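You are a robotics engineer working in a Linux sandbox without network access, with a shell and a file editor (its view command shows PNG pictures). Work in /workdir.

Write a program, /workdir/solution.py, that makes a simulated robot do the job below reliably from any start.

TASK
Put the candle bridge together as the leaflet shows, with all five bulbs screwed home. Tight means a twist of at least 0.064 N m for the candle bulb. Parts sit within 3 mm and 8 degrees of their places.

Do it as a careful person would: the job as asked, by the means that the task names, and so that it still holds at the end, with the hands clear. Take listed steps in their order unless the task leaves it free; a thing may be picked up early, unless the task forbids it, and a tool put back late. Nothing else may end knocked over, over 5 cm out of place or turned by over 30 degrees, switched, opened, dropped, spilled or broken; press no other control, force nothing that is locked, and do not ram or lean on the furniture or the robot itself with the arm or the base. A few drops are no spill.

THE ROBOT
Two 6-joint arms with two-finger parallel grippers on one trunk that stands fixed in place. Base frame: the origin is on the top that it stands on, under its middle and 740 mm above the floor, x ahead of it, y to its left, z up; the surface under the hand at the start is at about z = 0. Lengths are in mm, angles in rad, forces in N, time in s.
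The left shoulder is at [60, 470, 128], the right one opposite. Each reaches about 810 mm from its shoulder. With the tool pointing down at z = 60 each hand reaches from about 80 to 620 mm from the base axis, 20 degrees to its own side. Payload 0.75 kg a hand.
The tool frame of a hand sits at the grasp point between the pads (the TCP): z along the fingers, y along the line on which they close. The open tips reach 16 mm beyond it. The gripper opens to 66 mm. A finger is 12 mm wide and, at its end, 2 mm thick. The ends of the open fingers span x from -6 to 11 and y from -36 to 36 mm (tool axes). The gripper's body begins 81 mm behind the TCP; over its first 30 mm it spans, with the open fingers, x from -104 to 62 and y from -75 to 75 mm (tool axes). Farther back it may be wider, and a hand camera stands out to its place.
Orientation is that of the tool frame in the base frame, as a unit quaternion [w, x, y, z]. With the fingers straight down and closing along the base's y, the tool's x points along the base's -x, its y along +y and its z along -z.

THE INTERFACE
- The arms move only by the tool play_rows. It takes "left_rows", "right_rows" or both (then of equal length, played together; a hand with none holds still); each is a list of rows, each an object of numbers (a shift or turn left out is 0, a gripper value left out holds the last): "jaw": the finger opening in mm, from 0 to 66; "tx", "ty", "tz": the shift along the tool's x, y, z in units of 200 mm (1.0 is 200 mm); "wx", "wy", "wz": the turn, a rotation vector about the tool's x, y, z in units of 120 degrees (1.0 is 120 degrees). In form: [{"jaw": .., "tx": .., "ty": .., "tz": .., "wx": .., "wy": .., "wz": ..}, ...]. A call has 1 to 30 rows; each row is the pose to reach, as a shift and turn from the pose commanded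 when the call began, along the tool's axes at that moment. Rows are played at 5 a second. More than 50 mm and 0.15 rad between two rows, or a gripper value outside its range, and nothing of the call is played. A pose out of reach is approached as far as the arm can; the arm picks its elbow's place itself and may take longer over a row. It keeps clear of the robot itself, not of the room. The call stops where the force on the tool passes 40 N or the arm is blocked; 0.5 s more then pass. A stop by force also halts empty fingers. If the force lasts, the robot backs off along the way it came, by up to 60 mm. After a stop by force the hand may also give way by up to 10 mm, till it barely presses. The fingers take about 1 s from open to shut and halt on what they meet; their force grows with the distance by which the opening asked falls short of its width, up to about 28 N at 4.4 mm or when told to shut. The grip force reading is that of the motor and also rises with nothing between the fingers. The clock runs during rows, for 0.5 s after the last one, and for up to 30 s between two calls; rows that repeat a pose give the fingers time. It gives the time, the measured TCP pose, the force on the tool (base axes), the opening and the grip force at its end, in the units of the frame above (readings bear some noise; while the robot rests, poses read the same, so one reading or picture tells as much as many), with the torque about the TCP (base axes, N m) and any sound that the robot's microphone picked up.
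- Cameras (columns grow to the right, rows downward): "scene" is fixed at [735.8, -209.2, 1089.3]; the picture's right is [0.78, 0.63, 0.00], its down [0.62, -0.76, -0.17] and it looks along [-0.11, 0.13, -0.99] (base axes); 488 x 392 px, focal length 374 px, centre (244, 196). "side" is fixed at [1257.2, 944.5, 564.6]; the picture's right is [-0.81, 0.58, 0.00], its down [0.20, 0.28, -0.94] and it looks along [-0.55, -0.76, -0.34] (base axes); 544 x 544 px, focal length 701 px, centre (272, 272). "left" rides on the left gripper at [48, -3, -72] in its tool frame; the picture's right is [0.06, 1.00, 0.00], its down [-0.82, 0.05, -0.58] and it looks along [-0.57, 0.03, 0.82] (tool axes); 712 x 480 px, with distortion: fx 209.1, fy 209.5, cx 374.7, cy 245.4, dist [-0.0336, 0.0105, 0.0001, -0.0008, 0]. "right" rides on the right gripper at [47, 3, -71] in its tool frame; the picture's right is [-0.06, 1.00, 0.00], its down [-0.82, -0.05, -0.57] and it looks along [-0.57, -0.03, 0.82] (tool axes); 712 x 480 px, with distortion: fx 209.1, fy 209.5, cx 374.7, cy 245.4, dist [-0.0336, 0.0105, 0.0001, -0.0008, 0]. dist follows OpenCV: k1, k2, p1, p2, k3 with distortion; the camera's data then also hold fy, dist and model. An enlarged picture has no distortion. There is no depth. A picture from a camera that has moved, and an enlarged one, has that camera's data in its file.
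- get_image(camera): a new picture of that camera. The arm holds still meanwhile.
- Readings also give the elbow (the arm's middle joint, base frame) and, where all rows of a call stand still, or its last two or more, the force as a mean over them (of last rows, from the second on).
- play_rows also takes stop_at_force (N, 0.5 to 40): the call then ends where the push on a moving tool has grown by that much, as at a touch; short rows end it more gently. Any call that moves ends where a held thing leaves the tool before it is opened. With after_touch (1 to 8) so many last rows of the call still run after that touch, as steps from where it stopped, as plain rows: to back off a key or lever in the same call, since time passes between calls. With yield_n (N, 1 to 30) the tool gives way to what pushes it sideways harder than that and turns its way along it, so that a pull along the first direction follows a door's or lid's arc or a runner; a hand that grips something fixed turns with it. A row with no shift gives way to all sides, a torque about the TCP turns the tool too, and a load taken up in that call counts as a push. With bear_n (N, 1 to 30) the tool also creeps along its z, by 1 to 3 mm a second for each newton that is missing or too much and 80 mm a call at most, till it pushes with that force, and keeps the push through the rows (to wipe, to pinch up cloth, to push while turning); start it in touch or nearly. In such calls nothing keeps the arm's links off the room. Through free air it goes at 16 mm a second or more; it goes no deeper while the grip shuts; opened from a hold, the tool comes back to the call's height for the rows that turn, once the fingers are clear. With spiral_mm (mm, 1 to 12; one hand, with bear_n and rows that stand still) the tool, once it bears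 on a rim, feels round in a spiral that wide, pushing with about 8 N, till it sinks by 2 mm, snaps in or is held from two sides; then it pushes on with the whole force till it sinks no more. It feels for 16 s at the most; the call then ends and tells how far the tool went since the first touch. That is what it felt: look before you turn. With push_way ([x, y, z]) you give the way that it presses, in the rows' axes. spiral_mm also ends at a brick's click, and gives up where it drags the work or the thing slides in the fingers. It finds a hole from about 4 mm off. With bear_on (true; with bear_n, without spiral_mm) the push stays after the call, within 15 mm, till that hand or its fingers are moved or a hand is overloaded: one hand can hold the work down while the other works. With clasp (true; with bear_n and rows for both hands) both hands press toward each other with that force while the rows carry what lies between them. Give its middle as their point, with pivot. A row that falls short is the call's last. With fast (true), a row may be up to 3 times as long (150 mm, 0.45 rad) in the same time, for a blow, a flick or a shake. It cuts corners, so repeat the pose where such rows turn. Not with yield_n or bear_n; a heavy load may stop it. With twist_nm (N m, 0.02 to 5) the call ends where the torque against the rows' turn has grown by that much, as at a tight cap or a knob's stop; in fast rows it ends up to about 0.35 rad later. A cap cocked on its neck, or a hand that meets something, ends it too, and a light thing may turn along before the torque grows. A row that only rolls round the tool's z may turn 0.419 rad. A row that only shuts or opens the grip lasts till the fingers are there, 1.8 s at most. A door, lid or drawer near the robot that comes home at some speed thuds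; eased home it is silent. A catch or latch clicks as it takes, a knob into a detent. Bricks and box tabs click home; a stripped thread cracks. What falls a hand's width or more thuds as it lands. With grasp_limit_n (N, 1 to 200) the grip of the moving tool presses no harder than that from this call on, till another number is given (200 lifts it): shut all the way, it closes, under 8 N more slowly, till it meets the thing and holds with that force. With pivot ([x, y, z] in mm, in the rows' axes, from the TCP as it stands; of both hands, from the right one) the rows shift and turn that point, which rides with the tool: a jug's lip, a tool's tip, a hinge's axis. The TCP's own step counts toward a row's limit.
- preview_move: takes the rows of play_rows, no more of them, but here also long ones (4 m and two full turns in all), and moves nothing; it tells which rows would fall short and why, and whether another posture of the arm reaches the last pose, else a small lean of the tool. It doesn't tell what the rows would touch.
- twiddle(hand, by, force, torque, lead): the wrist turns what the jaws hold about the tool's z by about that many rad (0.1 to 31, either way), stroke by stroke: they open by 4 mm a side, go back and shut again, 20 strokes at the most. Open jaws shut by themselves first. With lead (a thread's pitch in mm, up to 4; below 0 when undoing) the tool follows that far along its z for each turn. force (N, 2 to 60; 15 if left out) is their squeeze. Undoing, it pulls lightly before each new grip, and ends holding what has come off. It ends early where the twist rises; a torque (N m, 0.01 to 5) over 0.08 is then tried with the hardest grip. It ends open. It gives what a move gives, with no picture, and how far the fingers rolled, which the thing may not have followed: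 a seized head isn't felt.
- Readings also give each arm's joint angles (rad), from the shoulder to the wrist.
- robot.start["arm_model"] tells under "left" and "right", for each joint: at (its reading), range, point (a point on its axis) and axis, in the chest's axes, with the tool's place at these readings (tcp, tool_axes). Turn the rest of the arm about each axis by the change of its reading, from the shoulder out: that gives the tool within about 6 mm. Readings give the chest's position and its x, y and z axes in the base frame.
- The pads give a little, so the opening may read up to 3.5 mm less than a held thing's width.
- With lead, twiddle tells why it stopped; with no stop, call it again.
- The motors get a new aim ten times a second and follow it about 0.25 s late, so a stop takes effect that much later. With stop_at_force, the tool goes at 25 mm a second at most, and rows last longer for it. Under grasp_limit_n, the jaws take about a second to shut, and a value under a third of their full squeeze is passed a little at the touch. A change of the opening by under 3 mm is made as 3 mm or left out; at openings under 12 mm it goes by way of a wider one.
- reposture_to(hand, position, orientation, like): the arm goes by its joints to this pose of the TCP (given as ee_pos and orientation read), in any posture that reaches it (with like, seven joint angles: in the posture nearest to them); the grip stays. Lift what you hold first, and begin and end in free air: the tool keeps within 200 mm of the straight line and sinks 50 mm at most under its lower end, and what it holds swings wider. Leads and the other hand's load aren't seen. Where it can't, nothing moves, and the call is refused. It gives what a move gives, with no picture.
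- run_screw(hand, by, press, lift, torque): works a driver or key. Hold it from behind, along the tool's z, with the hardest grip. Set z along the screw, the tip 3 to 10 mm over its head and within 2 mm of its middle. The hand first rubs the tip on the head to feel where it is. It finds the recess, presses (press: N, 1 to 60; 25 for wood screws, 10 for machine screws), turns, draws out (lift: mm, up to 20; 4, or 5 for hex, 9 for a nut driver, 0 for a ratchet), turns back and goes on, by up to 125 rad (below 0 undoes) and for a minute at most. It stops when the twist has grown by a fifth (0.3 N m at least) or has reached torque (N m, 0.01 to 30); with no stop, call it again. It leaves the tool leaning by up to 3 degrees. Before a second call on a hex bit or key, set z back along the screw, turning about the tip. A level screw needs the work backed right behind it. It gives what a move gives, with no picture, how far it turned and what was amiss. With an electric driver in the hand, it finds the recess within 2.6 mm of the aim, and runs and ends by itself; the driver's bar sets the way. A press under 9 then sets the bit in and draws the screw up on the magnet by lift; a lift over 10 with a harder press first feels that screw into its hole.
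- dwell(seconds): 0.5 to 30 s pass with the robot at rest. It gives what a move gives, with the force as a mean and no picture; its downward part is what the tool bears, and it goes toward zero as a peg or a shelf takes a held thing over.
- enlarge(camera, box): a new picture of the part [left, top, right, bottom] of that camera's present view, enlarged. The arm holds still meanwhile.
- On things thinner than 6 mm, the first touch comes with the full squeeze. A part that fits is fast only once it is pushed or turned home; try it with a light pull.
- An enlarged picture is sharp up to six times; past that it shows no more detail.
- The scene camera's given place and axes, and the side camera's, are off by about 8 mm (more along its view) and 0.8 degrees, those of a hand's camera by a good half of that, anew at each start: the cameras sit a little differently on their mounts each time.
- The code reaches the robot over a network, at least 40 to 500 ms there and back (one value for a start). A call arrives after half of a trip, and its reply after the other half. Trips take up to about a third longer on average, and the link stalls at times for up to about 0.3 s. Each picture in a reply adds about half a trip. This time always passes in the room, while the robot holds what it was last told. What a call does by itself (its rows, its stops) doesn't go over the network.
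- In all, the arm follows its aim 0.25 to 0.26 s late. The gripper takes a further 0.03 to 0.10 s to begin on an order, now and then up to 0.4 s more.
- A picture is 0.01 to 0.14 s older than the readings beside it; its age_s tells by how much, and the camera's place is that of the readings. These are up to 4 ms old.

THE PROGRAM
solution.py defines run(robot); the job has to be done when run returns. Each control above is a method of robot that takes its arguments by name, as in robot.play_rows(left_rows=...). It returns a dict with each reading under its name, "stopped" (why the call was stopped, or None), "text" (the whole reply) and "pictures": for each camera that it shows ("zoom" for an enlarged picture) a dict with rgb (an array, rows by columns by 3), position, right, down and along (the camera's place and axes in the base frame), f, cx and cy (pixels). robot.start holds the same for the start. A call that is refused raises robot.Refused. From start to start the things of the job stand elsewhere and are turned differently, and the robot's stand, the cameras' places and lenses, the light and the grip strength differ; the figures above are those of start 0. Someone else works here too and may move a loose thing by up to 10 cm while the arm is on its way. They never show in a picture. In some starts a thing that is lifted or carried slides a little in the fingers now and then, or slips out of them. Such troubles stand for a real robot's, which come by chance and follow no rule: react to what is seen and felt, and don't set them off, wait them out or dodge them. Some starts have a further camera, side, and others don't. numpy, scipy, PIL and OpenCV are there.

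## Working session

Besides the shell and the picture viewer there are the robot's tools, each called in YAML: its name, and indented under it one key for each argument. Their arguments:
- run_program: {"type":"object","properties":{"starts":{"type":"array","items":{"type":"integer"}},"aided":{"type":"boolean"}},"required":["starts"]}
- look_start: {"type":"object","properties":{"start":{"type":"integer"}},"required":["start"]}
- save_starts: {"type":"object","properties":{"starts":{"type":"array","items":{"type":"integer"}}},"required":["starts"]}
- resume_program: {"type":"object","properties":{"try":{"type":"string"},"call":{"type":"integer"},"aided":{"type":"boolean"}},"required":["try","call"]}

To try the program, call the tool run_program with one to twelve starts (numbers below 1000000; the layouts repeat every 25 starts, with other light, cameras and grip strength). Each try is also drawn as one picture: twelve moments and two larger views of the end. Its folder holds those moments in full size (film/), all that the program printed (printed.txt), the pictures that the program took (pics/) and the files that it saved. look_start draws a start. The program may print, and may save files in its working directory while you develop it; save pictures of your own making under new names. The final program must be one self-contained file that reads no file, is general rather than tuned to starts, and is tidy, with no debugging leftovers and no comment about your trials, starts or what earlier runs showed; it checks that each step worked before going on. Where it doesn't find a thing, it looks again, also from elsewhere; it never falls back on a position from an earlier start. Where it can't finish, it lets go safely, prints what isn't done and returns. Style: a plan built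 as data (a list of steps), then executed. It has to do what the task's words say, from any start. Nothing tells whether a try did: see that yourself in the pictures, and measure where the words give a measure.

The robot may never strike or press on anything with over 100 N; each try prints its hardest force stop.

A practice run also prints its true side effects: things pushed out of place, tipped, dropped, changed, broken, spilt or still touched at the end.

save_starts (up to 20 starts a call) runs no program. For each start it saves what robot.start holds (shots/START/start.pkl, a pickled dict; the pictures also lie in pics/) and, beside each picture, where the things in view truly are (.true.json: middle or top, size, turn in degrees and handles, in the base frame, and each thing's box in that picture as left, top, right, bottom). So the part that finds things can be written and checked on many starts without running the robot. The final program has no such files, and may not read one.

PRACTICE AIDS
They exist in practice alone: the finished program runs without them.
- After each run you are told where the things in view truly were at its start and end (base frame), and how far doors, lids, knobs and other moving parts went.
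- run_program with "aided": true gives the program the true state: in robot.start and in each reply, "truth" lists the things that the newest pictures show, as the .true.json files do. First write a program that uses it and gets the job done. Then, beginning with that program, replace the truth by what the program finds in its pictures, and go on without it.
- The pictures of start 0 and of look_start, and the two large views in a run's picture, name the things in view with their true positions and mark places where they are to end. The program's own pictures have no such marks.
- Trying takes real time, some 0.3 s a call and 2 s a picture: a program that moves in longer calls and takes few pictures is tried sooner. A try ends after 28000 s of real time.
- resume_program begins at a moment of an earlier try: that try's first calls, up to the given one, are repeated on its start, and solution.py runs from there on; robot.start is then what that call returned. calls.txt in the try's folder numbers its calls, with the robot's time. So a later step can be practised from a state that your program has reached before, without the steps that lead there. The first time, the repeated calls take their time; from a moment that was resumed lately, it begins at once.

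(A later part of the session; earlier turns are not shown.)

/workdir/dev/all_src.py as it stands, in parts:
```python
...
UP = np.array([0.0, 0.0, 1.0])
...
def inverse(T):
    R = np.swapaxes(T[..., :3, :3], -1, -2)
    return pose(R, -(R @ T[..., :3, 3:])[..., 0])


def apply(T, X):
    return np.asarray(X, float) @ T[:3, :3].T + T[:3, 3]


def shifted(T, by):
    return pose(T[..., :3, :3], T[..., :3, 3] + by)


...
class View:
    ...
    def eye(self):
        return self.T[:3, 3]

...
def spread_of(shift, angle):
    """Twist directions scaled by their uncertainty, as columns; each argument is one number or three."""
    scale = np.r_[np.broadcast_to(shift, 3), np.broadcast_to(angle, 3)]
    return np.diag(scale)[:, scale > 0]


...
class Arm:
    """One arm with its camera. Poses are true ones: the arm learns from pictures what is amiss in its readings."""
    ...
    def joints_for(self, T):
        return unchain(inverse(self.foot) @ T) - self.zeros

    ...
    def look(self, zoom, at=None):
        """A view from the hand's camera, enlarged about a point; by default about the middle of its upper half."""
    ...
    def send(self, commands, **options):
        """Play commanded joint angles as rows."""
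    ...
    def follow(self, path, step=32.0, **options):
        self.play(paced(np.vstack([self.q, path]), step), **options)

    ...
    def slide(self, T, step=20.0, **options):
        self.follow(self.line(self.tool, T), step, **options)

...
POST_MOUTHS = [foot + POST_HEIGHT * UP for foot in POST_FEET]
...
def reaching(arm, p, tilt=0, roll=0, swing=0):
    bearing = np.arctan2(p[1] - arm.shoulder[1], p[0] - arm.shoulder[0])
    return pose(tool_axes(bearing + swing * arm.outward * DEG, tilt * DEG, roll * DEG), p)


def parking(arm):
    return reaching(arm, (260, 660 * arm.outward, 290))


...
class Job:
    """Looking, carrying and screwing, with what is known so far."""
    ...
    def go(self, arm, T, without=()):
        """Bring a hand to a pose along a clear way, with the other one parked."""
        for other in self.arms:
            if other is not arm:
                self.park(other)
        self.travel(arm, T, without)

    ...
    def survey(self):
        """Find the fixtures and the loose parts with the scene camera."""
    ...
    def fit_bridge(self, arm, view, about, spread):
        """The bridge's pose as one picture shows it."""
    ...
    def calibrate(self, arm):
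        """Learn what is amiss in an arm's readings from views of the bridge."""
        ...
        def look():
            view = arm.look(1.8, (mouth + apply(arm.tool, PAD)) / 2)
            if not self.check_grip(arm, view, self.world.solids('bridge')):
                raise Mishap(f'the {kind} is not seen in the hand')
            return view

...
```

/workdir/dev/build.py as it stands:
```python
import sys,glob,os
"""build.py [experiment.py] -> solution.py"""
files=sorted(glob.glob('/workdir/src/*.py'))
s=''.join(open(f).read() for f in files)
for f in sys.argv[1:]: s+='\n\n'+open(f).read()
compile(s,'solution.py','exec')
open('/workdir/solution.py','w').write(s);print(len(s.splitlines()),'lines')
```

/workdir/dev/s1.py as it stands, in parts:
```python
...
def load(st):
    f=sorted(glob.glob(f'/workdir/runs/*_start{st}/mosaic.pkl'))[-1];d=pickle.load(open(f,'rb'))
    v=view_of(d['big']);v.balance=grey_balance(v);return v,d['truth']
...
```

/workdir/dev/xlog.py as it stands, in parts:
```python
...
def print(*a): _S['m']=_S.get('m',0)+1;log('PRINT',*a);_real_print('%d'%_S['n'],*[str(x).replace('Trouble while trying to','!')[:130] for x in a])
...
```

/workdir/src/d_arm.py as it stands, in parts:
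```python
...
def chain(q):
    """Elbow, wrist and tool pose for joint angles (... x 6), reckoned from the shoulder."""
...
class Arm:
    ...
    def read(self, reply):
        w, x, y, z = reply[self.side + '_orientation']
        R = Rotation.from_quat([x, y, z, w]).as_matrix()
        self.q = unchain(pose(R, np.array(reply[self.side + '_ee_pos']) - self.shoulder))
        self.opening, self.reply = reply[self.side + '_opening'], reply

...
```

```bash
cd /workdir; cat dev/x2.py | head -30; cut -c1-260 runs/011_start0/printed.txt | head -30; echo; cat dev/x4.py; cut -c1-260 runs/014_start0/printed.txt | head -50
```

```text
def run(robot):
    L,R=Arm(robot,'left'),Arm(robot,'right');Tb=truth_bridge(robot);B=placed(BRIDGE,Tb)
    for a in (L,R): jgo(a,radial(a,(300,600*a.outward,260)))
    try:
        xcal(L,Tb)
        G=xpick(L,'tree',np.array([561,294,8.]),21,0,0)
        hole=apply(Tb,TREE_HOLES[3]);G=xplace(L,'tree',G,hole,tool_axes(np.pi,0,0) if 0 else tool_axes(0,0,0),(2,6,12),B);xrelease(L,'tree',G,B)
        G=xpick(L,'bulb',np.array([534.,368.5,10]),17,0,0,15)
        top=apply(Tb,POST_FEET[4]+[0,0,POST_HEIGHT]);G=xplace(L,'bulb',G,top,tool_axes(-.6,0,0),(2,6,9),B)
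        for k in range(4):
            L.read(robot.twiddle(hand='left',by=3.1,force=15,lead=1.8));L.command=L.q-SAG;print(L.reply['text'][:500].split('t:')[0]);rd(L,'tw');print(L.tool[:3,3])
            keep('tw',L.look(4,top+[0,0,15]),L)
        L.jaw=30.;L.slide(shifted(L.tool,(0,0,70)));keep('after',L.look(3,top),L)
        jgo(L,radial(L,(300,600,260)))
        xcal(R,Tb)
        G=xpick(R,'cup',np.array([423,-284,12.]),7.5,20,0)
        top=apply(Tb,POST_FEET[0]+[0,0,POST_HEIGHT]);G=xplace(R,'cup',G,top,radial(R,top,20)[:3,:3],(3,10),B);xrelease(R,'cup',G,B)
        G=xpick(R,'sleeve',np.array([423,-350,12.]),48,35,0)
        G=xplace(R,'sleeve',G,top,radial(R,top,35)[:3,:3],(3,10,40),B);xrelease(R,'sleeve',G,B)
    finally: save()
sight left 0.72 650 [-1.08  0.68  1.69] [-2.76  1.45  1.86]
sight left 0.78 624 [-0.75  0.63 -1.16] [ 0.19  0.26 -0.17]
sight left 0.79 651 [-0.88 -2.01 -0.09] [ 0.3  -0.12  0.1 ]
sight left 0.78 680 [-0.35 -0.43 -0.43] [ 0.01 -0.12  0.06]
sight left 0.73 461 [-1.06 -0.58 -0.54] [-0.02 -0.4   0.12]
sight left 0.78 514 [-0.31 -0.22 -0.12] [ 0.05 -0.08  0.  ]
sight left 0.76 682 [ 0.49 -0.41  1.31] [0.14 0.01 0.02]
[ 13.    6.2  -0.6 -40.2  -8.5 -25.3   0.8   0.2  -2.2   7.9  -7.3  -1.5  -2.    1.3  -0.5  -1.6  -4.2]
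[1.5 3.1 2.2 1.  1.1 6.  0.1 0.3 0.5 0.5 0.5 5.8 0.8 0.7 0.8 1.9 2.2]
tree seen [561.34 294.92   8.04] 0.71
miss [ 0.12 -0.04 -0.48]
grip t63 F [-2.1, 2.0, -0.5] Tq [-0.01, -0.1, 0.08] open 16.2 27.8  []
moved by grip [ 0.   -0.29  0.2 ]
expected foot [ 4.54  0.22 31.73] [  0.44  -0.   -57.3 ]
lift t65 F [-0.7, 0.2, -3.1] Tq [-0.05, -0.07, 0.03] open 16.2 28.0  []
lifted inhand 0.73 121 foot [ 4.06  0.54 32.12] axis [  0.67   0.45 -57.29] sd [0.09 0.05 0.21 0.18 0.2  4.56]
LIMIT [-0.68  0.91  0.2   0.04  2.06 -0.65]
over inhand 0.79 121 foot [ 4.08  0.64 31.9 ] axis [  0.82   0.29 -57.29] sd [0.09 0.04 0.2  0.2  0.19 4.56]
sight left 0.66 368 [-0.35 -0.26  0.3 ] [ 0.09 -0.07  0.03]
miss [-0.06 -0.43  0.86]
above t78 F [-7.9, 6.5, -1.0] Tq [-0.11, -0.04, 0.07] open 16.2 27.5  []
down 2 [ 0.51 -0.77 -0.23] t79 F [1.4, -1.0, 1.6] Tq [0.1, 0.02, -0.07] open 16.2 28.4  []
down 6 [ 0.32  0.34 -8.04] t81 F [3.2, -1.6, 2.0] Tq [0.0, 0.11, 0.07] open 16.2 28.2  []
down 12 [  0.32  -0.63 -11.14] t82 F [0.1, 0.0, 1.4] Tq [0.12, 0.08, 0.05] open 16.2 28.0  []
in inhand 0.70 121 foot [ 4.17  0.53 31.94] axis [  0.85   0.37 -57.29] sd [0.09 0.04 0.21 0.2  0.2  4.56]
bulb seen [531.24 365.66  11.27] 0.82
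miss [ 0.02  0.09 -0.39]
grip t104 F [1.3, 0.3, 3.9] Tq [-0.06, 0.02, 0.05] open 16.7 13.7  []
moved by grip [-0.01  0.01 -0.31]
expected foot [ 4.49 -0.08 27.3 ] [ -0.03  -0.09 -57.3 ]

def run(robot):
    d=restore(robot,'/workdir/runs/013_start0/c2.pkl');a=d['L'];top=d['top']+[-1.3,-.5,0]
    for force in (8,12,18,200,200):
        a.grip(30);q=a.q.copy();q[5]=-1.5;a.play(np.linspace(a.q,q,int(abs(a.q[5]-q[5])/.14)+2)[1:])
        v=a.look(4,top+[0,0,15]);Tp,f=fitpart(v,'bulb',pose(p=top-[0,0,9]),spread_of((1,1,2),.015),fingers(a.tool,a.opening))
        print('force',force,'depth',Tp[:3,3]-top,'%.2f'%f.found)
        R=turn(turn_onto(a.tool[:3,2],-UP))@a.tool[:3,:3];a.settle(pose(R,Tp[:3,3]+[0,0,28]-R@[0,.7,0]))
        a.grip(0,force)
        for j in range(4):
            a.send(a.command+np.outer([.15,.3,.45,.45,.45],np.eye(6)[5]));r=a.reply
            print('    Tq',r['left_torque'],'F',r['left_force'],r['left_opening'],r['left_gripper_force'],extra(r))
    a.grip(30)
    v=a.look(4,top+[0,0,15]);Tp,f=fitpart(v,'bulb',pose(p=top-[0,0,9]),spread_of((1,1,2),.015),fingers(a.tool,a.opening));print('depth',Tp[:3,3]-top)
    r=robot.twiddle(hand='left',by=1.0,force=15,torque=0.08,lead=1.8);print(extra(r),r['t']-a.reply['t'])
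force 8 depth [ 0.44  0.32 -9.67] 0.77
    Tq [0.11, 0.08, 0.17] F [5.8, -5.1, 1.3] 17.0 6.5 []
    Tq [0.1, 0.06, 0.07] F [4.9, -4.4, 0.7] 17.0 6.8 []
    Tq [-0.07, -0.08, 0.11] F [2.2, -2.0, -0.3] 17.0 7.3 []
    Tq [-0.03, -0.05, 0.12] F [1.5, -2.3, 0.1] 17.3 7.5 []
force 12 depth [ 0.43  0.27 -9.72] 0.79
    Tq [0.01, -0.07, 0.13] F [0.1, -0.9, -0.6] 16.7 9.9 []
    Tq [-0.04, -0.1, 0.15] F [-1.1, -1.6, 0.6] 17.0 9.8 []
    Tq [-0.01, -0.01, 0.14] F [2.9, -4.2, 0.7] 17.0 10.6 []
    Tq [-0.05, 0.06, 0.19] F [-2.3, -0.8, -0.8] 17.0 10.6 []
force 18 depth [-2.88  0.62 -9.67] 0.80
    Tq [0.02, -0.11, 0.16] F [0.5, -0.7, 0.2] 16.5 16.0 []
    Tq [-0.08, -0.07, 0.18] F [0.4, -1.6, -1.3] 16.5 16.2 []
    Tq [-0.01, 0.07, 0.2] F [3.6, -4.3, 0.1] 16.7 16.6 []
    Tq [-0.06, -0.04, 0.24] F [-0.2, -1.1, -0.7] 16.7 17.7 []
force 200 depth [-4.22  0.65 -9.64] 0.79
    Tq [-0.01, 0.02, 0.24] F [2.2, -1.3, 5.7] 16.2 27.9 []
    Tq [-0.07, -0.04, 0.07] F [0.4, 0.7, 0.3] 15.9 27.7 []
    Tq [0.04, -0.02, 0.25] F [-2.0, 1.3, 2.1] 16.5 27.7 []
    Tq [0.11, 0.1, 0.25] F [2.1, -1.2, 4.6] 16.5 28.6 []
force 200 depth [-4.19  0.66 -9.74] 0.77
    Tq [0.13, -0.01, 0.26] F [1.4, -2.8, 0.9] 16.2 27.8 []
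    Tq [0.18, 0.01, 0.14] F [4.6, -4.6, 1.1] 16.5 27.7 []
    Tq [0.02, 0.01, 0.24] F [6.2, -5.3, -0.5] 16.5 27.8 []
    Tq [-0.06, 0.06, 0.27] F [0.4, -2.7, 0.8] 16.5 27.8 []
depth [-3.59  1.25 -9.78]
['fingers rolled: 0.332', 'strokes: 2', 'stopped: the twist at the wrist rose to the torque asked for'] 14.0
```

```bash
cd /workdir; cat dev/x10.py; cat shots/0/pics/*scene*.true.json | head -c 1500; ls runs/024_start3; ls runs/024_start3/film | head -20
```

```text
import pickle
np.set_printoptions(precision=1,suppress=True,linewidth=200)
def jac(q):
    T=chain(q)[2];return np.moveaxis(twist_between(T,chain(q+1e-4*np.eye(6))[2])/1e-4,0,1)
_read=Arm.read
def fused(self,reply):
    _read(self,reply)
    j=np.array(reply[self.side+'_joint angles'])[[0,1,3,4,5,6]]*([-1,1,1,-1,1,-1] if self.side=='left' else 1)
    J=jac(self.q)/np.array([.05]*3+[.0007]*3)[:,None]
    self.q=self.q+np.linalg.solve(J.T@J+np.eye(6)/.0007**2,(j-self.q)/.0007**2)
def run(robot):
    global PLAY
    arms={s:Arm(robot,s) for s in('left','right')};P0=PLAY.copy();P1=np.array([4.6,12,9,3,3.5,5.6])/1000
    for s in arms: arms[s].follow(arms[s].joints_for(parking(arms[s]))[None])
    R={}
    for side,p,tilt,roll,sw in (('left',(424,92,230),12,0,0),('left',(440,300,150),0,60,0),('right',(475,-33,200),45,0,0),('right',(424,-170,210),35,90,20)):
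        a=arms[side];T=reaching(a,p,tilt,roll,sw)
        a.follow(a.joints_for(shifted(T,60*UP))[None]);print(side,a.q)
        for name in ('old','new','inc','inc1','fixw'):
            PLAY=P0 if name=='old' else P1;Arm.read=_read if name=='old' else fused
            a.slide(shifted(T,18*UP));a.slide(shifted(T,8*UP));a.slide(shifted(T,4*UP));extra=np.zeros(3);E=[];last0=0
            for k in range(12):
                z0=a.tool[2,3];goal=np.r_[T[:2,3],z0-2]
                if name in('old','new'): a.slide(pose(T[:3,:3],goal+extra),4,touching=True)
                elif name=='fixw':
                    dq=np.r_[np.linalg.solve(jac(a.q)[:3,:3],goal+extra-a.tool[:3,3]),0,0,0];a.play(np.array([a.q+dq/2,a.q+dq]),touching=True)
                else:
                    d=(goal-a.tool[:3,3])*(.7,.7,1);dq=np.linalg.solve(jac(a.q),np.r_[d,0,0,0]);c=a.command+dq
                    if abs(dq[0])>.0005: c[0]=a.q[0]+dq[0]+(PLAY[0]*np.sign(dq[0]))+last0
                    a.send(np.linspace(a.command,c,3 if name=='inc' else 2)[1:])
                m=a.tool[:3,3]-goal;extra=np.clip(extra-.4*m,-4,4);E.append(m)
            E=np.array(E);R.setdefault(name,[]).append(E);print(' ',name,'lat',np.hypot(E[:,0],E[:,1]),'z',E[:,2].round().astype(int))
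        a.follow(a.joints_for(shifted(T,60*UP))[None])
        if p[1]==300: a.follow(a.joints_for(parking(a))[None])
    for n in R: E=np.vstack([e[2:] for e in R[n]]);print(n,'%.2f %.2f'%(np.sqrt((E[:,:2]**2).sum(1).mean()),np.sqrt((E[:,2]**2).mean())))
{"time_s": 0.0, "things": [{"name": "candle bridge", "centre": [460.0, 0.0, 79.0], "size": [440.0, 100.0, 157.0], "yaw": 90.0, "tilt": 0, "foot_top_z": [0.0, 157.0], "box": [152, 76, 273, 208]}, {"name": "drip cup", "centre": [662.0, -250.0, 15.0], "size": [36.0, 34.0, 11.0], "yaw": 31.0, "tilt": 38, "foot_top_z": [-4.0, 35.0], "box": [206, 242, 219, 255]}, {"name": "candle sleeve", "centre": [343.0, -444.0, 10.0], "size": [22.0, 21.0, 60.0], "yaw": 150.0, "tilt": 90, "foot_top_z": [-4.0, 25.0], "box": [72, 224, 96, 238]}, {"name": "drip cup", "centre": [584.0, -248.0, 14.0], "size": [36.0, 34.0, 11.0], "yaw": 147.0, "tilt": 34, "foot_top_z": [-4.0, 32.0], "box": [185, 225, 198, 237]}, {"name": "candle sleeve", "centre": [579.0, -375.0, 42.0], "size": [22.0, 21.0, 60.0], "yaw": 90.0, "tilt": 0, "foot_top_z": [12.0, 72.0], "box": [153, 261, 165, 269]}, {"name": "drip cup", "centre": [515.0, -300.0, 18.0], "size": [36.0, 34.0, 11.0], "yaw": 90.0, "tilt": 0, "foot_top_z": [12.0, 23.0], "box": [155, 223, 168, 236]}, {"name": "candle sleeve", "centre": [480.0, -230.0, 28.0], "size": [22.0, 21.0, 60.0], "yaw": -3.0, "tilt": 59, "foot_top_z": [2.0, 53.0], "box": [160, 192, 176, 213]}, {"name": "drip cup", "centre": [423.0, -284.0, 18.0], "size": [36.0, 34.0, 11.0], "yaw": -152.0, "tilt": 0, "foot_top_z": [12.0, 23.0], "box": [134, 199, 148, 212]}, {"name": "candle sleeve", "centre": [423.0, -350.0, 42.0], "size": [22.0, 21.0, 60.0], "yaw": 176.0, "tilt": 0, "foot_top_z": [12.0, 72.0calls.txt
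film
film.png
log.txt
pics
printed.txt
solution.py
views.pkl
00_0s.png
01_56s.png
02_111s.png
03_180s.png
04_287s.png
05_445s.png
06_705s.png
07_868s.png
08_1024s.png
09_1265s.png
10_1567s.png
11_1693s.png
```

```bash
cd /workdir/dev; cat > x11.py <<'E'
import pickle
np.set_printoptions(precision=1,suppress=True,linewidth=200)
def run(robot):
    arms={s:Arm(robot,s) for s in('left','right')};D=[]
    for s in arms: arms[s].follow(arms[s].joints_for(parking(arms[s]))[None])
    k=int(abs(robot.start['left_ee_pos'][0])*10)%3
    for side,p,tilt,roll,sw in (('right',(424,120,230),50,0,0),('right',(424,-170,210),15,30,0)):
        a=arms[side];T=reaching(a,p,tilt,roll,sw)
        a.follow(a.joints_for(shifted(T,40*UP))[None]);a.slide(T);print(side,a.q*1000)
        for s,n,rows in ((1,14,2),(-2,16,2),(-1,10,2),(3,12,2),(3,6,1),(3,6,4),(-6,8,2),(0.5,30,2)):
            for i in range(n):
                a.send(np.linspace(a.command,a.command+s/1000*np.array([1,1,1,1,-1,1]),rows+1)[1:])
                D.append((p,s,rows,a.command.copy(),a.q.copy(),a.reply[side+'_joint angles'],a.reply[side+'_force'],a.reply[side+'_torque'],a.reply['t']))
        a.follow(a.joints_for(shifted(T,60*UP))[None])
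    pickle.dump(D,open('D.pkl','wb'))
E
python3 build.py x11.py
```

```text
2345 lines
```

run_program:
  starts: [0,3]

```text
start 0: the program ran to its end; ended at 300 s after 213 calls; force stops 0; side effects: none; picture: runs/025_start0/film.png
truly, at the start (base frame, mm): candle bridge middle [460.0, 0.0, 79.0], turned 90.0 degrees; drip cup middle [662.0, -250.0, 15.0], turned 31.0 degrees; candle sleeve middle [343.0, -444.0, 10.0], turned 150.0 degrees; drip cup middle [584.0, -248.0, 14.0], turned 147.0 degrees; candle sleeve middle [579.0, -375.0, 42.0], turned 90.0 degrees; drip cup middle [515.0, -300.0, 18.0], turned 90.0 degrees; candle sleeve middle [480.0, -230.0, 28.0], turned -3.0 degrees; drip cup middle [423.0, -284.0, 18.0], turned -152.0 degrees; candle sleeve middle [423.0, -350.0, 42.0], turned 176.0 degrees; drip cup middle [309.0, -228.0, 6.0], turned -8.0 degrees; candle sleeve middle [314.0, -366.0, 30.0], turned 178.0 degrees; wooden tree middle [582.0, 207.0, 24.0], turned 65.0 degrees; wooden tree middle [561.0, 294.0, 32.0], turned 88.0 degrees; wooden tree middle [532.0, 209.0, 9.0], turned -2.0 degrees; wooden tree middle [601.0, 244.0, 24.0], turned -101.0 degrees; candle bulb middle [642.0, 209.0, 9.0], turned 1.0 degrees
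truly, at the end (base frame, mm): candle bridge middle [460.0, 0.0, 79.0], turned 90.0 degrees; drip cup middle [662.0, -250.0, 15.0], turned 31.0 degrees; candle sleeve middle [343.0, -444.0, 10.0], turned 150.0 degrees; drip cup middle [584.0, -248.0, 14.0], turned 147.0 degrees; candle sleeve middle [579.0, -375.0, 42.0], turned 90.0 degrees; drip cup middle [515.0, -300.0, 18.0], turned 90.0 degrees; candle sleeve middle [480.0, -230.0, 28.0], turned -3.0 degrees; drip cup middle [423.0, -284.0, 18.0], turned -152.0 degrees; candle sleeve middle [423.0, -350.0, 42.0], turned 176.0 degrees; drip cup middle [309.0, -228.0, 6.0], turned -8.0 degrees; candle sleeve middle [314.0, -366.0, 30.0], turned 178.0 degrees; wooden tree middle [582.0, 207.0, 24.0], turned 65.0 degrees; wooden tree middle [561.0, 294.0, 32.0], turned 88.0 degrees; wooden tree middle [532.0, 209.0, 9.0], turned -2.0 degrees; wooden tree middle [601.0, 244.0, 24.0], turned -101.0 degrees; candle bulb middle [642.0, 209.0, 9.0], turned 1.0 degrees
right [1015.2  726.9  681.2    5.7  865.6   -9.5]
right [ 686.2  206.5 1379.8    7.5 1287.   521.4]

start 3: the program ran to its end; ended at 252 s after 213 calls; force stops 0; side effects: none; picture: runs/025_start3/film.png
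truly, at the start (base frame, mm): candle bridge middle [429.0, 9.0, 79.0], turned 95.0 degrees; drip cup middle [676.0, -430.0, 12.0], turned 79.0 degrees; candle sleeve middle [628.0, -262.0, 42.0], turned 139.0 degrees; drip cup middle [579.0, -300.0, 18.0], turned 90.0 degrees; candle sleeve middle [571.0, -358.0, 42.0], turned -76.0 degrees; drip cup middle [515.0, -300.0, 18.0], turned 90.0 degrees; candle sleeve middle [408.0, -386.0, 42.0], turned 134.0 degrees; drip cup middle [441.0, -321.0, 18.0], turned -113.0 degrees; candle sleeve middle [520.0, -219.0, 10.0], turned 1.0 degrees; drip cup middle [311.0, -287.0, 6.0], turned 76.0 degrees; candle sleeve middle [315.0, -349.0, 30.0], turned -179.0 degrees; wooden tree middle [596.0, 215.0, 24.0], turned -16.0 degrees; wooden tree middle [538.0, 218.0, 24.0], turned 137.0 degrees; wooden tree middle [483.0, 290.0, 32.0], turned 90.0 degrees; wooden tree middle [419.0, 290.0, 32.0], turned 90.0 degrees; candle bulb middle [685.0, 311.0, 28.0], turned 103.0 degrees
truly, at the end (base frame, mm): candle bridge middle [429.0, 9.0, 79.0], turned 95.0 degrees; drip cup middle [676.0, -430.0, 12.0], turned 79.0 degrees; candle sleeve middle [628.0, -262.0, 42.0], turned 139.0 degrees; drip cup middle [579.0, -300.0, 18.0], turned 90.0 degrees; candle sleeve middle [571.0, -358.0, 42.0], turned -76.0 degrees; drip cup middle [515.0, -300.0, 18.0], turned 90.0 degrees; candle sleeve middle [408.0, -386.0, 42.0], turned 134.0 degrees; drip cup middle [441.0, -321.0, 18.0], turned -113.0 degrees; candle sleeve middle [520.0, -219.0, 10.0], turned 1.0 degrees; drip cup middle [311.0, -287.0, 6.0], turned 76.0 degrees; candle sleeve middle [315.0, -349.0, 30.0], turned -179.0 degrees; wooden tree middle [596.0, 215.0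, 24.0], turned -16.0 degrees; wooden tree middle [538.0, 218.0, 24.0], turned 137.0 degrees; wooden tree middle [483.0, 290.0, 32.0], turned 90.0 degrees; wooden tree middle [419.0, 290.0, 32.0], turned 90.0 degrees; candle bulb middle [685.0, 311.0, 28.0], turned 103.0 degrees
right [1018.8  741.3  686.3   -2.3  858.6   -2.1]
right [ 687.4  205.7 1386.     6.9 1281.7  524.8]
```

```bash
cd /workdir/dev; cat plot.py | head -30; cat > y1.py <<'E'
import pickle,numpy as np,cv2,sys
np.set_printoptions(precision=1,suppress=True,linewidth=200)
im=np.full((4*300,6*260,3),255,np.uint8);r=0
for run in ('025_start0','025_start3'):
    D=pickle.load(open('/workdir/runs/%s/D.pkl'%run,'rb'))
    for p in sorted({d[0] for d in D}):
        E=[d for d in D if d[0]==p];c=np.array([d[3] for d in E])*1000;q=np.array([d[4] for d in E])*1000
        j=np.array([d[5] for d in E])[:,[0,1,3,4,5,6]]*1000
        for k in range(6):
            x=c[:,k]-c[:,k].mean();y=q[:,k]-c[:,k].mean();y=y-y.mean()
            P=np.int32(np.c_[130+k*260+x*3.2,150+r*300-y*4.5])
            cv2.polylines(im,[P],False,(200,200,200))
            for a,e in zip(P,E): cv2.circle(im,tuple(map(int,a)),2,{1:(0,0,255),-2:(255,0,0),-1:(255,150,0),3:(0,150,0),-6:(150,0,150),.5:(0,140,255)}[e[1]],-1)
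        r+=1
cv2.imwrite('/workdir/m.png',im)
E
python3 y1.py
```

```text
import numpy as np,cv2
COL=[(0,0,220),(0,150,0),(220,0,0),(0,140,220),(160,0,160),(120,120,0),(0,0,0)]
def plot(panels,out,W=1400,H=170):
    ims=[]
    for title,curves in panels:
        im=np.full((H,W,3),255,np.uint8)
        xs=np.concatenate([c[0] for c in curves]);ys=np.concatenate([c[1] for c in curves])
        x0,x1,y0,y1=xs.min(),xs.max(),ys.min(),ys.max();y1+=1e-6;m=(y1-y0)*.06;y0-=m;y1+=m
        f=lambda x,y:(int(45+(x-x0)/(x1-x0)*(W-55)),int(H-5-(y-y0)/(y1-y0)*(H-10)))
        st=10**np.floor(np.log10((y1-y0)/2.5));st*=[1,2,5,10][int(np.searchsorted([6,12,30],(y1-y0)/st))]
        for y in np.arange(np.ceil(y0/st),np.floor(y1/st)+1)*st:
            cv2.line(im,f(x0,y),f(x1,y),(215,215,215));cv2.putText(im,'%g'%round(y,4),(0,f(x0,y)[1]+4),0,.4,(0,0,0))
        for k,(x,y) in enumerate(curves):
            p=np.array([f(a,b) for a,b in zip(x,y)]);cv2.polylines(im,[p],False,COL[k%7],1,cv2.LINE_AA)
            for a in p:cv2.circle(im,tuple(a),2,COL[k%7],-1)
        cv2.putText(im,title,(50,14),0,.5,(0,0,0));im[-1]=0;ims.append(im)
    cv2.imwrite(out,np.vstack(ims))
```

View /workdir/m.png

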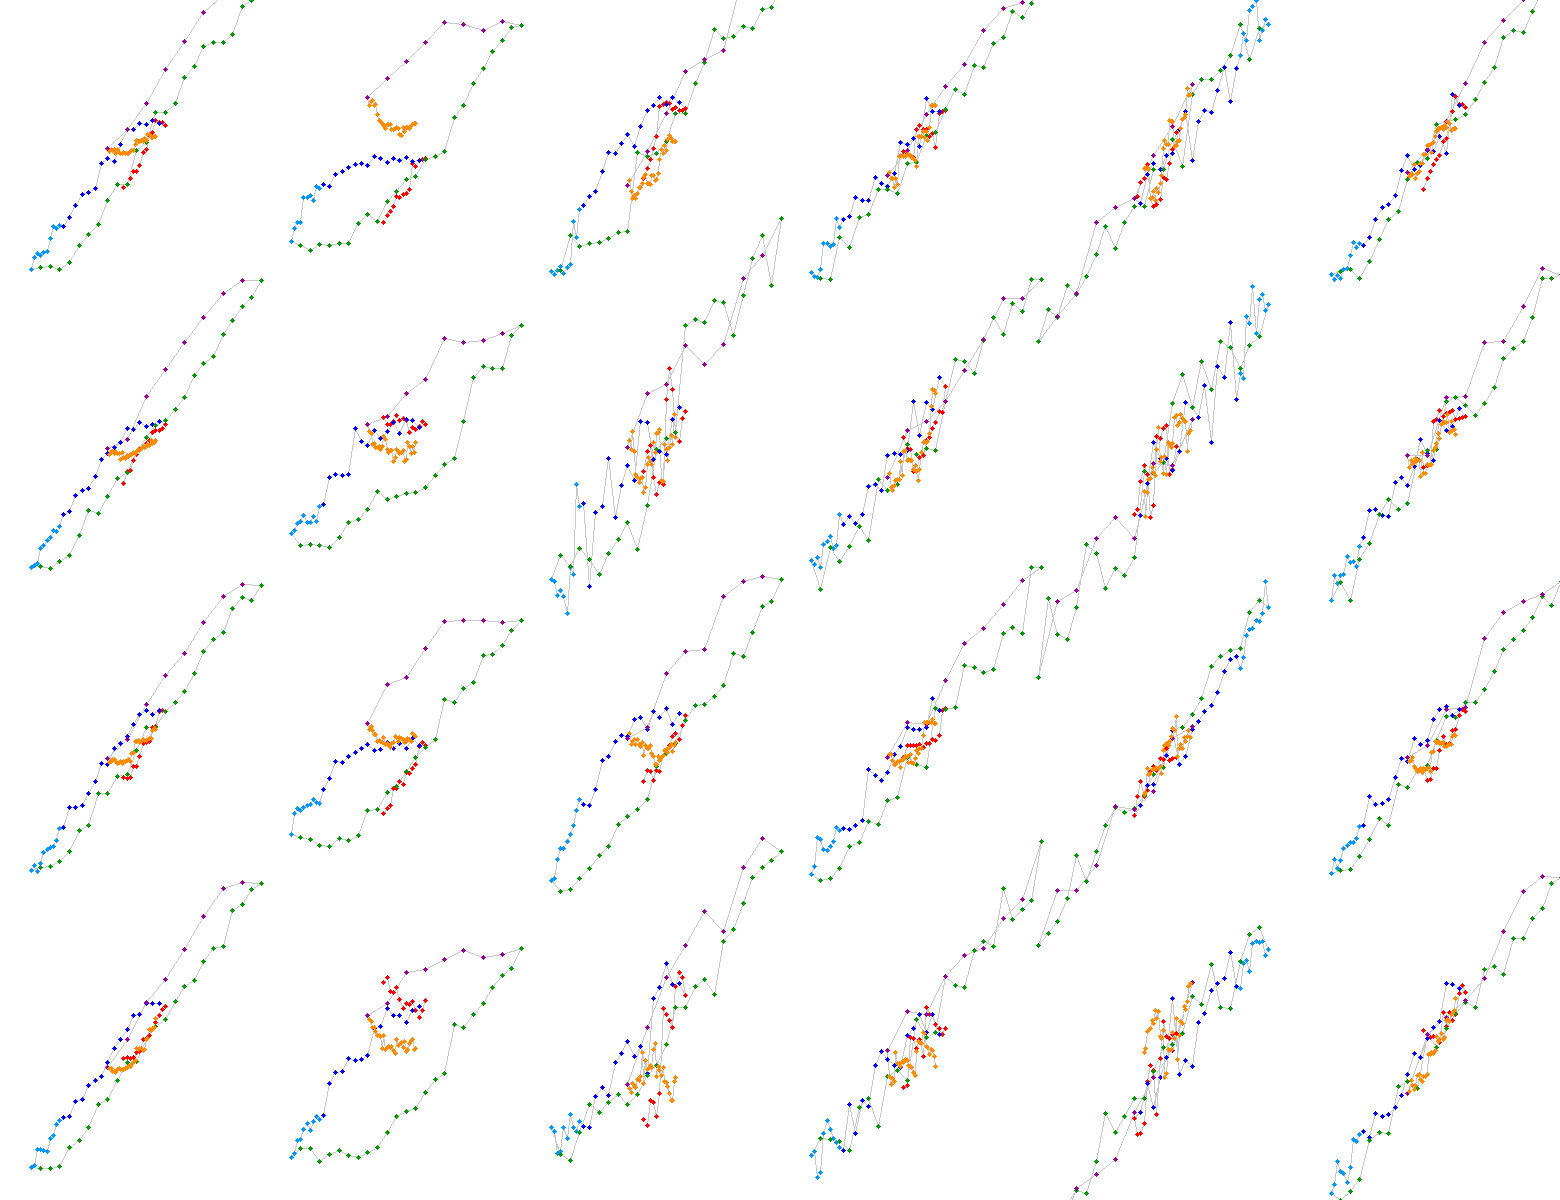

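```bash
cd /workdir/dev; cat > y2.py <<'E'
import pickle,numpy as np,cv2,sys
exec(open('/workdir/src/a_geom.py').read());exec(open('/workdir/src/d_arm.py').read())
np.set_printoptions(precision=1,suppress=True,linewidth=200)
D=pickle.load(open('/workdir/runs/025_start0/D.pkl','rb'))
E=[d for d in D if d[0][1]==-170]
c0=E[0][3];j0=np.array(E[0][5])
for d in E[:62]:
    print(d[1],'lag',(d[4]-d[3])*1000,'raw',np.int_(np.round((np.array(d[5])-j0)*1000)),'pos',chain(d[4])[2][:3,3]-chain(d[3])[2][:3,3],d[6])
E
python3 y2.py
```

```text
1 lag [-7.4 -3.8 -1.7  6.   2.2 -7.9] raw [0 0 0 0 0 0 0] pos [ 1.2 -2.1  2.3] [1.0, 0.3, 3.2]
1 lag [-7.9 -3.3 -0.5  4.6 -0.5 -6.3] raw [ 2  0  0  3 -2 -5  2] pos [ 1.8 -2.2  1.8] [0.9, -1.1, 1.5]
1 lag [-7.5 -3.4  0.6  3.2 -2.5 -5.8] raw [ 2  1  0  3 -2 -7  3] pos [ 1.9 -2.2  1.5] [0.2, -1.6, 2.1]
1 lag [-6.9 -3.3  2.1  1.8 -5.1 -5.2] raw [  3   3   0   7  -2 -10   5] pos [ 2.1 -2.   1.1] [0.7, 0.4, 1.6]
1 lag [-7.9 -2.1  3.8  7.  -3.6 -5.3] raw [ 3  7  0  7  3 -8  5] pos [ 1.4 -2.  -0.1] [-0.8, -1.0, 1.4]
1 lag [-7.7 -3.3  9.4  6.9 -7.5 -5.3] raw [  5   7   0  14   3 -14   9] pos [ 0.9 -2.2 -1.4] [0.9, -0.2, 2.0]
1 lag [-5.6 -3.7  8.9  5.  -7.6 -3.1] raw [  9   7   0  14   3 -14  10] pos [ 0.6 -1.7 -1. ] [1.0, -0.4, 1.4]
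1 lag [-6.1 -4.5  8.2  3.9 -7.2 -3.5] raw [  9   7   0  14   3 -14  10] pos [ 0.9 -2.  -0.4] [1.0, 1.0, 1.9]
1 lag [-3.9 -4.4  7.   1.5 -4.2 -1.1] raw [ 12   7   0  15   3 -14  14] pos [ 0.3 -1.8 -0.1] [0.0, -1.0, 0.0]
1 lag [-4.4  0.2  4.7  1.   4.1  0.6] raw [12 12  0 15  1 -7 17] pos [-0.1 -2.5 -2. ] [-2.4, -2.9, -0.3]
1 lag [-2.7 -1.4  4.2 -3.1  2.1  2.8] raw [ 14  12   0  14   1 -10  17] pos [ 0.2 -2.3 -0.9] [-0.3, -0.2, 0.6]
1 lag [-4.1 -1.2  2.5  3.5  2.3  0. ] raw [ 14  12   0  15   7 -10  17] pos [ 0.  -1.6 -0.4] [-1.3, -1.8, 0.6]
1 lag [-5.  -1.8  1.5  3.   0.2 -1. ] raw [ 14  14   0  15   7 -14  19] pos [ 0.8 -1.7  0.4] [-0.2, -1.1, 2.3]
1 lag [-6.7 -2.7  1.   2.2  0.6 -2.7] raw [ 16  14   0  15   7 -14  19] pos [ 1.4 -2.4  0.9] [0.6, -0.1, 2.0]
-2 lag [-4.2 -1.   4.3  4.1 -2.6 -0.2] raw [ 16  14   0  15   7 -14  19] pos [ 0.4 -1.2 -0.9] [-1.1, -0.5, -0.2]
-2 lag [-1.7  0.6  7.5  5.9  1.9  4.4] raw [16 14  0 15  8 -7 19] pos [-1.6 -0.9 -3. ] [-2.2, -2.2, -1.4]
-2 lag [-0.4  3.5  7.9 10.8  2.4 -6.9] raw [16 14  0 15 10 -7  9] pos [-2.6  0.3 -4.5] [0.9, 1.5, 0.9]
-2 lag [ 1.7  4.9 11.3  2.2 -0.8 -1. ] raw [14 14  0 15  1 -7 10] pos [-2.2 -0.2 -6.3] [-1.5, -1.1, -1.9]
-2 lag [ 2.5  7.3 11.5  5.9  0.3 -2.5] raw [14 14  0 15  0 -5  9] pos [-2.9  0.6 -7.5] [-1.8, -0.5, -0.2]
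-2 lag [ 4.5  8.4 12.4  6.7 -1.3 -0.2] raw [14 14  0 14  0 -3  9] pos [-3.4  1.6 -8.2] [-3.7, -1.7, -2.9]
-2 lag [ 3.2 11.4 10.9  9.   2.  -1.6] raw [10 14  0 12  0  0  5] pos [-3.4  1.4 -9.3] [-3.2, -0.2, -2.4]
-2 lag [ 1.3 13.9  8.5  4.3  4.1 -0.3] raw [ 7 14  0  8 -7  4  5] pos [-2.   0.2 -9.7] [-2.4, -2.7, -3.3]
-2 lag [ 3.9 13.8 13.1  3.3 -8.9  4.7] raw [ 7 14  0  7 -9 -3  5] pos [ -1.4   2.  -10.7] [2.5, 1.7, -0.4]
-2 lag [ 4.8 16.3 13.2  6.1 -2.3  3.5] raw [ 5 12  0  7 -7  2  3] pos [ -2.8   2.1 -12.2] [-2.1, -0.6, -2.5]
-2 lag [ 1.4 18.  13.   9.4 -1.8 -0.1] raw [ 0 12  0  5 -7  6 -2] pos [ -2.1   1.4 -13. ] [0.5, 2.5, -1.6]
-2 lag [ 2.5 19.3 15.2  6.1 -4.3 -0.2] raw [ -2  12   0   5 -12   6  -4] pos [ -1.9   1.5 -14.2] [1.6, 1.3, -2.1]
-2 lag [ 4.  20.4 13.   8.3 -1.3  1.3] raw [ -2  10   0   0 -12  11  -5] pos [ -2.6   2.3 -14.2] [-1.8, 0.1, -3.1]
-2 lag [ 3.4 21.9 10.4 10.9  1.8  0.6] raw [ -4  10   0  -6 -12  16  -7] pos [ -2.7   2.6 -14.1] [-0.4, -0.6, -3.8]
-2 lag [ 2.8 21.2 11.5  8.6 -7.7 -1.5] raw [ -7   8   0  -6 -16   7 -11] pos [ -1.    3.  -13.7] [3.0, 2.8, -0.4]
-2 lag [ 2.9 23.7 11.5 10.  -2.4 -1.2] raw [ -9   7   0  -6 -16  14 -14] pos [ -1.8   2.8 -15.1] [1.3, 1.2, -3.0]
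-1 lag [ 4.  23.8 11.6  9.3 -0.5  0.2] raw [ -9   7   0  -7 -16  18 -14] pos [ -2.3   2.9 -15.3] [0.3, 1.3, -2.5]
-1 lag [ 4.5 25.1  6.3 12.1  3.3  0.3] raw [ -9   7   0 -13 -16  20 -14] pos [ -2.4   3.8 -14.3] [-0.8, 0.0, -3.7]
-1 lag [ 5.8 23.  10.9  7.4  0.8  2.4] raw [ -9   5   0 -13 -21  23 -14] pos [ -2.7   3.2 -14.7] [-0.3, 0.0, -3.5]
-1 lag [ 4.1 25.2  2.2  8.   6.3  0.5] raw [-12   5   0 -20 -21  28 -18] pos [ -1.6   3.1 -13. ] [-1.4, 0.1, -2.6]
-1 lag [ 2.3 25.6  2.7  9.7  6.4 -1.4] raw [-14   5   0 -21 -21  30 -19] pos [ -1.3   2.7 -13.4] [-0.7, 0.1, -2.6]
-1 lag [ 3.  26.7  2.3 10.8  6.8 -0.7] raw [-14   5   0 -21 -21  30 -21] pos [ -1.5   3.2 -13.8] [0.3, -0.2, -2.2]
-1 lag [ 3.4 22.2  4.9  5.9 -3.3 -1.7] raw [-14   0   0 -21 -28  23 -21] pos [ -0.3   3.3 -12. ] [2.0, 1.1, -1.7]
-1 lag [ 4.8 23.2  5.   5.1 -2.1  0.1] raw [-14   0   0 -23 -30  23 -19] pos [ -0.7   3.6 -12.6] [1.7, 1.9, -2.0]
-1 lag [ 5.  22.8  5.   6.4 -0.6  0.2] raw [-16  -2   0 -23 -30  26 -19] pos [ -1.1   3.7 -12.5] [2.9, 1.4, -1.2]
-1 lag [ 3.4 20.9  6.8  8.1 -2.7  2.3] raw [-18  -4   0 -23 -30  26 -19] pos [ -0.9   3.3 -12.2] [4.6, 4.5, 0.1]
3 lag [ 0.8 17.1  4.   3.9 -0.7 -0.1] raw [-18  -6   0 -23 -30  25 -19] pos [ 0.1  1.5 -9.4] [5.2, 4.1, 1.4]
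3 lag [-2.  13.   8.8  0.8 -4.4 -2.7] raw [-18  -6   0 -16 -30  18 -19] pos [ 0.8 -0.4 -9. ] [4.8, 4.0, 2.7]
3 lag [-5.7 11.2  3.3  7.1  6.2 -7.5] raw [-18  -6   0 -16 -21  23 -19] pos [ 0.2 -1.5 -6.8] [0.3, -0.6, -0.6]
3 lag [-7.3  8.1  0.9  1.7  2.4 -6.9] raw [-18  -6   0 -16 -21  20 -18] pos [ 2.  -2.4 -4.3] [-0.2, -0.9, 0.7]
3 lag [-6.5  5.5 -1.8  5.4  2.1 -5. ] raw [-12  -6   0 -16 -16  16 -12] pos [ 1.6 -1.3 -2. ] [-2.5, -2.6, -1.7]
3 lag [-6.9  2.4 -3.9  3.   3.1 -3.5] raw [-11  -4   0 -16 -16  14  -9] pos [ 2.  -1.8  0.1] [-1.1, -1.3, 0.7]
3 lag [-7.6  4.  -5.7  5.7  6.  -4.8] raw [ -9   0   0 -14  -9  13  -7] pos [ 1.8 -1.8 -0.2] [-1.2, -2.2, 0.0]
3 lag [-5.3  2.8 -8.4  2.7  5.7 -0.5] raw [ -4   0   0 -11  -9   9   0] pos [ 1.9 -1.1  1.3] [1.3, 0.6, 2.8]
3 lag [-4.9 -1.7  6.1 -1.3 -7.2  0.1] raw [ 0  1  0  3 -9 -3  3] pos [ 1.7 -1.9 -1. ] [2.6, -0.1, 2.4]
3 lag [-7.9 -0.1  2.3  2.5  1.7 -2. ] raw [ 2  5  0  3 -4  0  7] pos [ 1.5 -3.  -0.8] [0.1, -1.2, 1.8]
3 lag [-3.2 -0.9 -0.1 -0.4 -2.   2.7] raw [ 9  7  0  3 -4 -5 14] pos [ 1.3 -1.   0.6] [-0.2, -0.1, 2.2]
3 lag [-4.5 -1.2 -0.5  2.7  1.   0.4] raw [ 9  8  0  7  3 -8 14] pos [ 0.9 -1.3  0.7] [0.2, 0.3, 2.2]
3 lag [-0.8 -3.6  2.9  0.4 -4.1 -2.2] raw [ 17  10   0  14   3 -15  14] pos [ 0.2 -0.3  0.9] [0.3, 0.8, 3.1]
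3 lag [-3.9 -2.9 -0.2  2.5 -1.  -4.1] raw [ 17  14   0  14   8 -15  14] pos [ 0.9 -1.   1.5] [0.4, -0.5, 1.7]
3 lag [-4.7 -5.2  3.5  4.  -1.6 -3.7] raw [ 19  14   0  20  14 -19  17] pos [ 0.4 -1.6  1.3] [-0.3, 0.5, 3.1]
3 lag [-2.1 -7.   5.1 -0.2 -4.5 -3. ] raw [ 23  15   0  26  14 -26  21] pos [ 0.2 -1.2  1.7] [1.4, -0.2, 1.9]
3 lag [-2.6 -2.4  9.4  3.1  3.4 -2.7] raw [ 26  24   0  29  17 -19  26] pos [-1.7 -2.3 -2.2] [-3.8, -2.7, -0.5]
3 lag [-1.1 -2.9  4.4 -0.3  0.2  0.9] raw [ 31  26   0  29  17 -26  31] pos [-0.5 -1.2 -0.1] [-1.0, -2.3, 1.2]
3 lag [-3.3 -0.9  1.9  2.1 -1.6 -0.5] raw [ 31  29   0  31  24 -29  31] pos [ 0.6 -1.  -0.1] [0.0, -0.4, 1.0]
3 lag [-6.2 -0.6  1.3  0.4 -2.7 -3.9] raw [ 31  35   0  31  24 -35  33] pos [ 2.1 -2.  -0. ] [1.8, 0.7, 2.5]
3 lag [-7.5  0.1 -2.3  3.2  2.3 -2.4] raw [ 35  38   0  33  29 -35  38] pos [ 2.1 -2.1  0.7] [0.5, -0.7, 1.5]
3 lag [-4.2 -0.3 -1.  -1.2 -1.8  1. ] raw [ 40  40   0  36  29 -40  43] pos [ 1.9 -1.3  0.6] [1.7, 0.8, 2.2]
```

```bash
cd /workdir/dev; cat > x12.py <<'E'
import pickle
np.set_printoptions(precision=1,suppress=True,linewidth=200)
def run(robot):
    job=Job(robot);job.survey();a=job.arms[1];job.calibrate(a);D=[];B=job.world.fixtures['bridge']
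    m=apply(B,POST_MOUTHS[1]);T=reaching(a,m+(0,0,75),25,0,0);job.go(a,T)
    for s,n,rows in ((0,3,2),(1,14,2),(-2,16,2),(0,3,2),(-1,10,2),(3,12,2)):
        for i in range(n):
            a.send(np.linspace(a.command,a.command+s/1000*np.array([1,1,1,1,-1,1]),rows+1)[1:])
            q=a.q.copy();r=a.reply;v=a.look(1.5,m)
            seen,fit=job.fit_bridge(a,v,v.eye.copy(),spread_of(3,.015));C=B@inverse(seen)@v.T
            D.append((s,a.command.copy(),q,a.q.copy(),a.joints_for(C@inverse(a.mount)),r['right_joint angles'],fit.found,fit.count,r['right_force'],r['right_torque']))
    pickle.dump(D,open('D.pkl','wb'))
E
python3 build.py x12.py
```

```text
2342 lines
```

run_program:
  starts: [0]

```text
start 0: the program ran to its end; ended at 190 s after 147 calls; force stops 0; side effects: none; picture: runs/026_start0/film.png
truly, at the start (base frame, mm): candle bridge middle [460.0, 0.0, 79.0], turned 90.0 degrees; drip cup middle [662.0, -250.0, 15.0], turned 31.0 degrees; candle sleeve middle [343.0, -444.0, 10.0], turned 150.0 degrees; drip cup middle [584.0, -248.0, 14.0], turned 147.0 degrees; candle sleeve middle [579.0, -375.0, 42.0], turned 90.0 degrees; drip cup middle [515.0, -300.0, 18.0], turned 90.0 degrees; candle sleeve middle [480.0, -230.0, 28.0], turned -3.0 degrees; drip cup middle [423.0, -284.0, 18.0], turned -152.0 degrees; candle sleeve middle [423.0, -350.0, 42.0], turned 176.0 degrees; drip cup middle [309.0, -228.0, 6.0], turned -8.0 degrees; candle sleeve middle [314.0, -366.0, 30.0], turned 178.0 degrees; wooden tree middle [582.0, 207.0, 24.0], turned 65.0 degrees; wooden tree middle [561.0, 294.0, 32.0], turned 88.0 degrees; wooden tree middle [532.0, 209.0, 9.0], turned -2.0 degrees; wooden tree middle [601.0, 244.0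, 24.0], turned -101.0 degrees; candle bulb middle [642.0, 209.0, 9.0], turned 1.0 degrees
truly, at the end (base frame, mm): candle bridge middle [460.0, 0.0, 79.0], turned 90.0 degrees; drip cup middle [662.0, -250.0, 15.0], turned 31.0 degrees; candle sleeve middle [343.0, -444.0, 10.0], turned 150.0 degrees; drip cup middle [584.0, -248.0, 14.0], turned 147.0 degrees; candle sleeve middle [579.0, -375.0, 42.0], turned 90.0 degrees; drip cup middle [515.0, -300.0, 18.0], turned 90.0 degrees; candle sleeve middle [480.0, -230.0, 28.0], turned -3.0 degrees; drip cup middle [423.0, -284.0, 18.0], turned -152.0 degrees; candle sleeve middle [423.0, -350.0, 42.0], turned 176.0 degrees; drip cup middle [309.0, -228.0, 6.0], turned -8.0 degrees; candle sleeve middle [314.0, -366.0, 30.0], turned 178.0 degrees; wooden tree middle [582.0, 207.0, 24.0], turned 65.0 degrees; wooden tree middle [561.0, 294.0, 32.0], turned 88.0 degrees; wooden tree middle [532.0, 209.0, 9.0], turned -2.0 degrees; wooden tree middle [601.0, 244.0, 24.0], turned -101.0 degrees; candle bulb middle [642.0, 209.0, 9.0], turned 1.0 degrees
```

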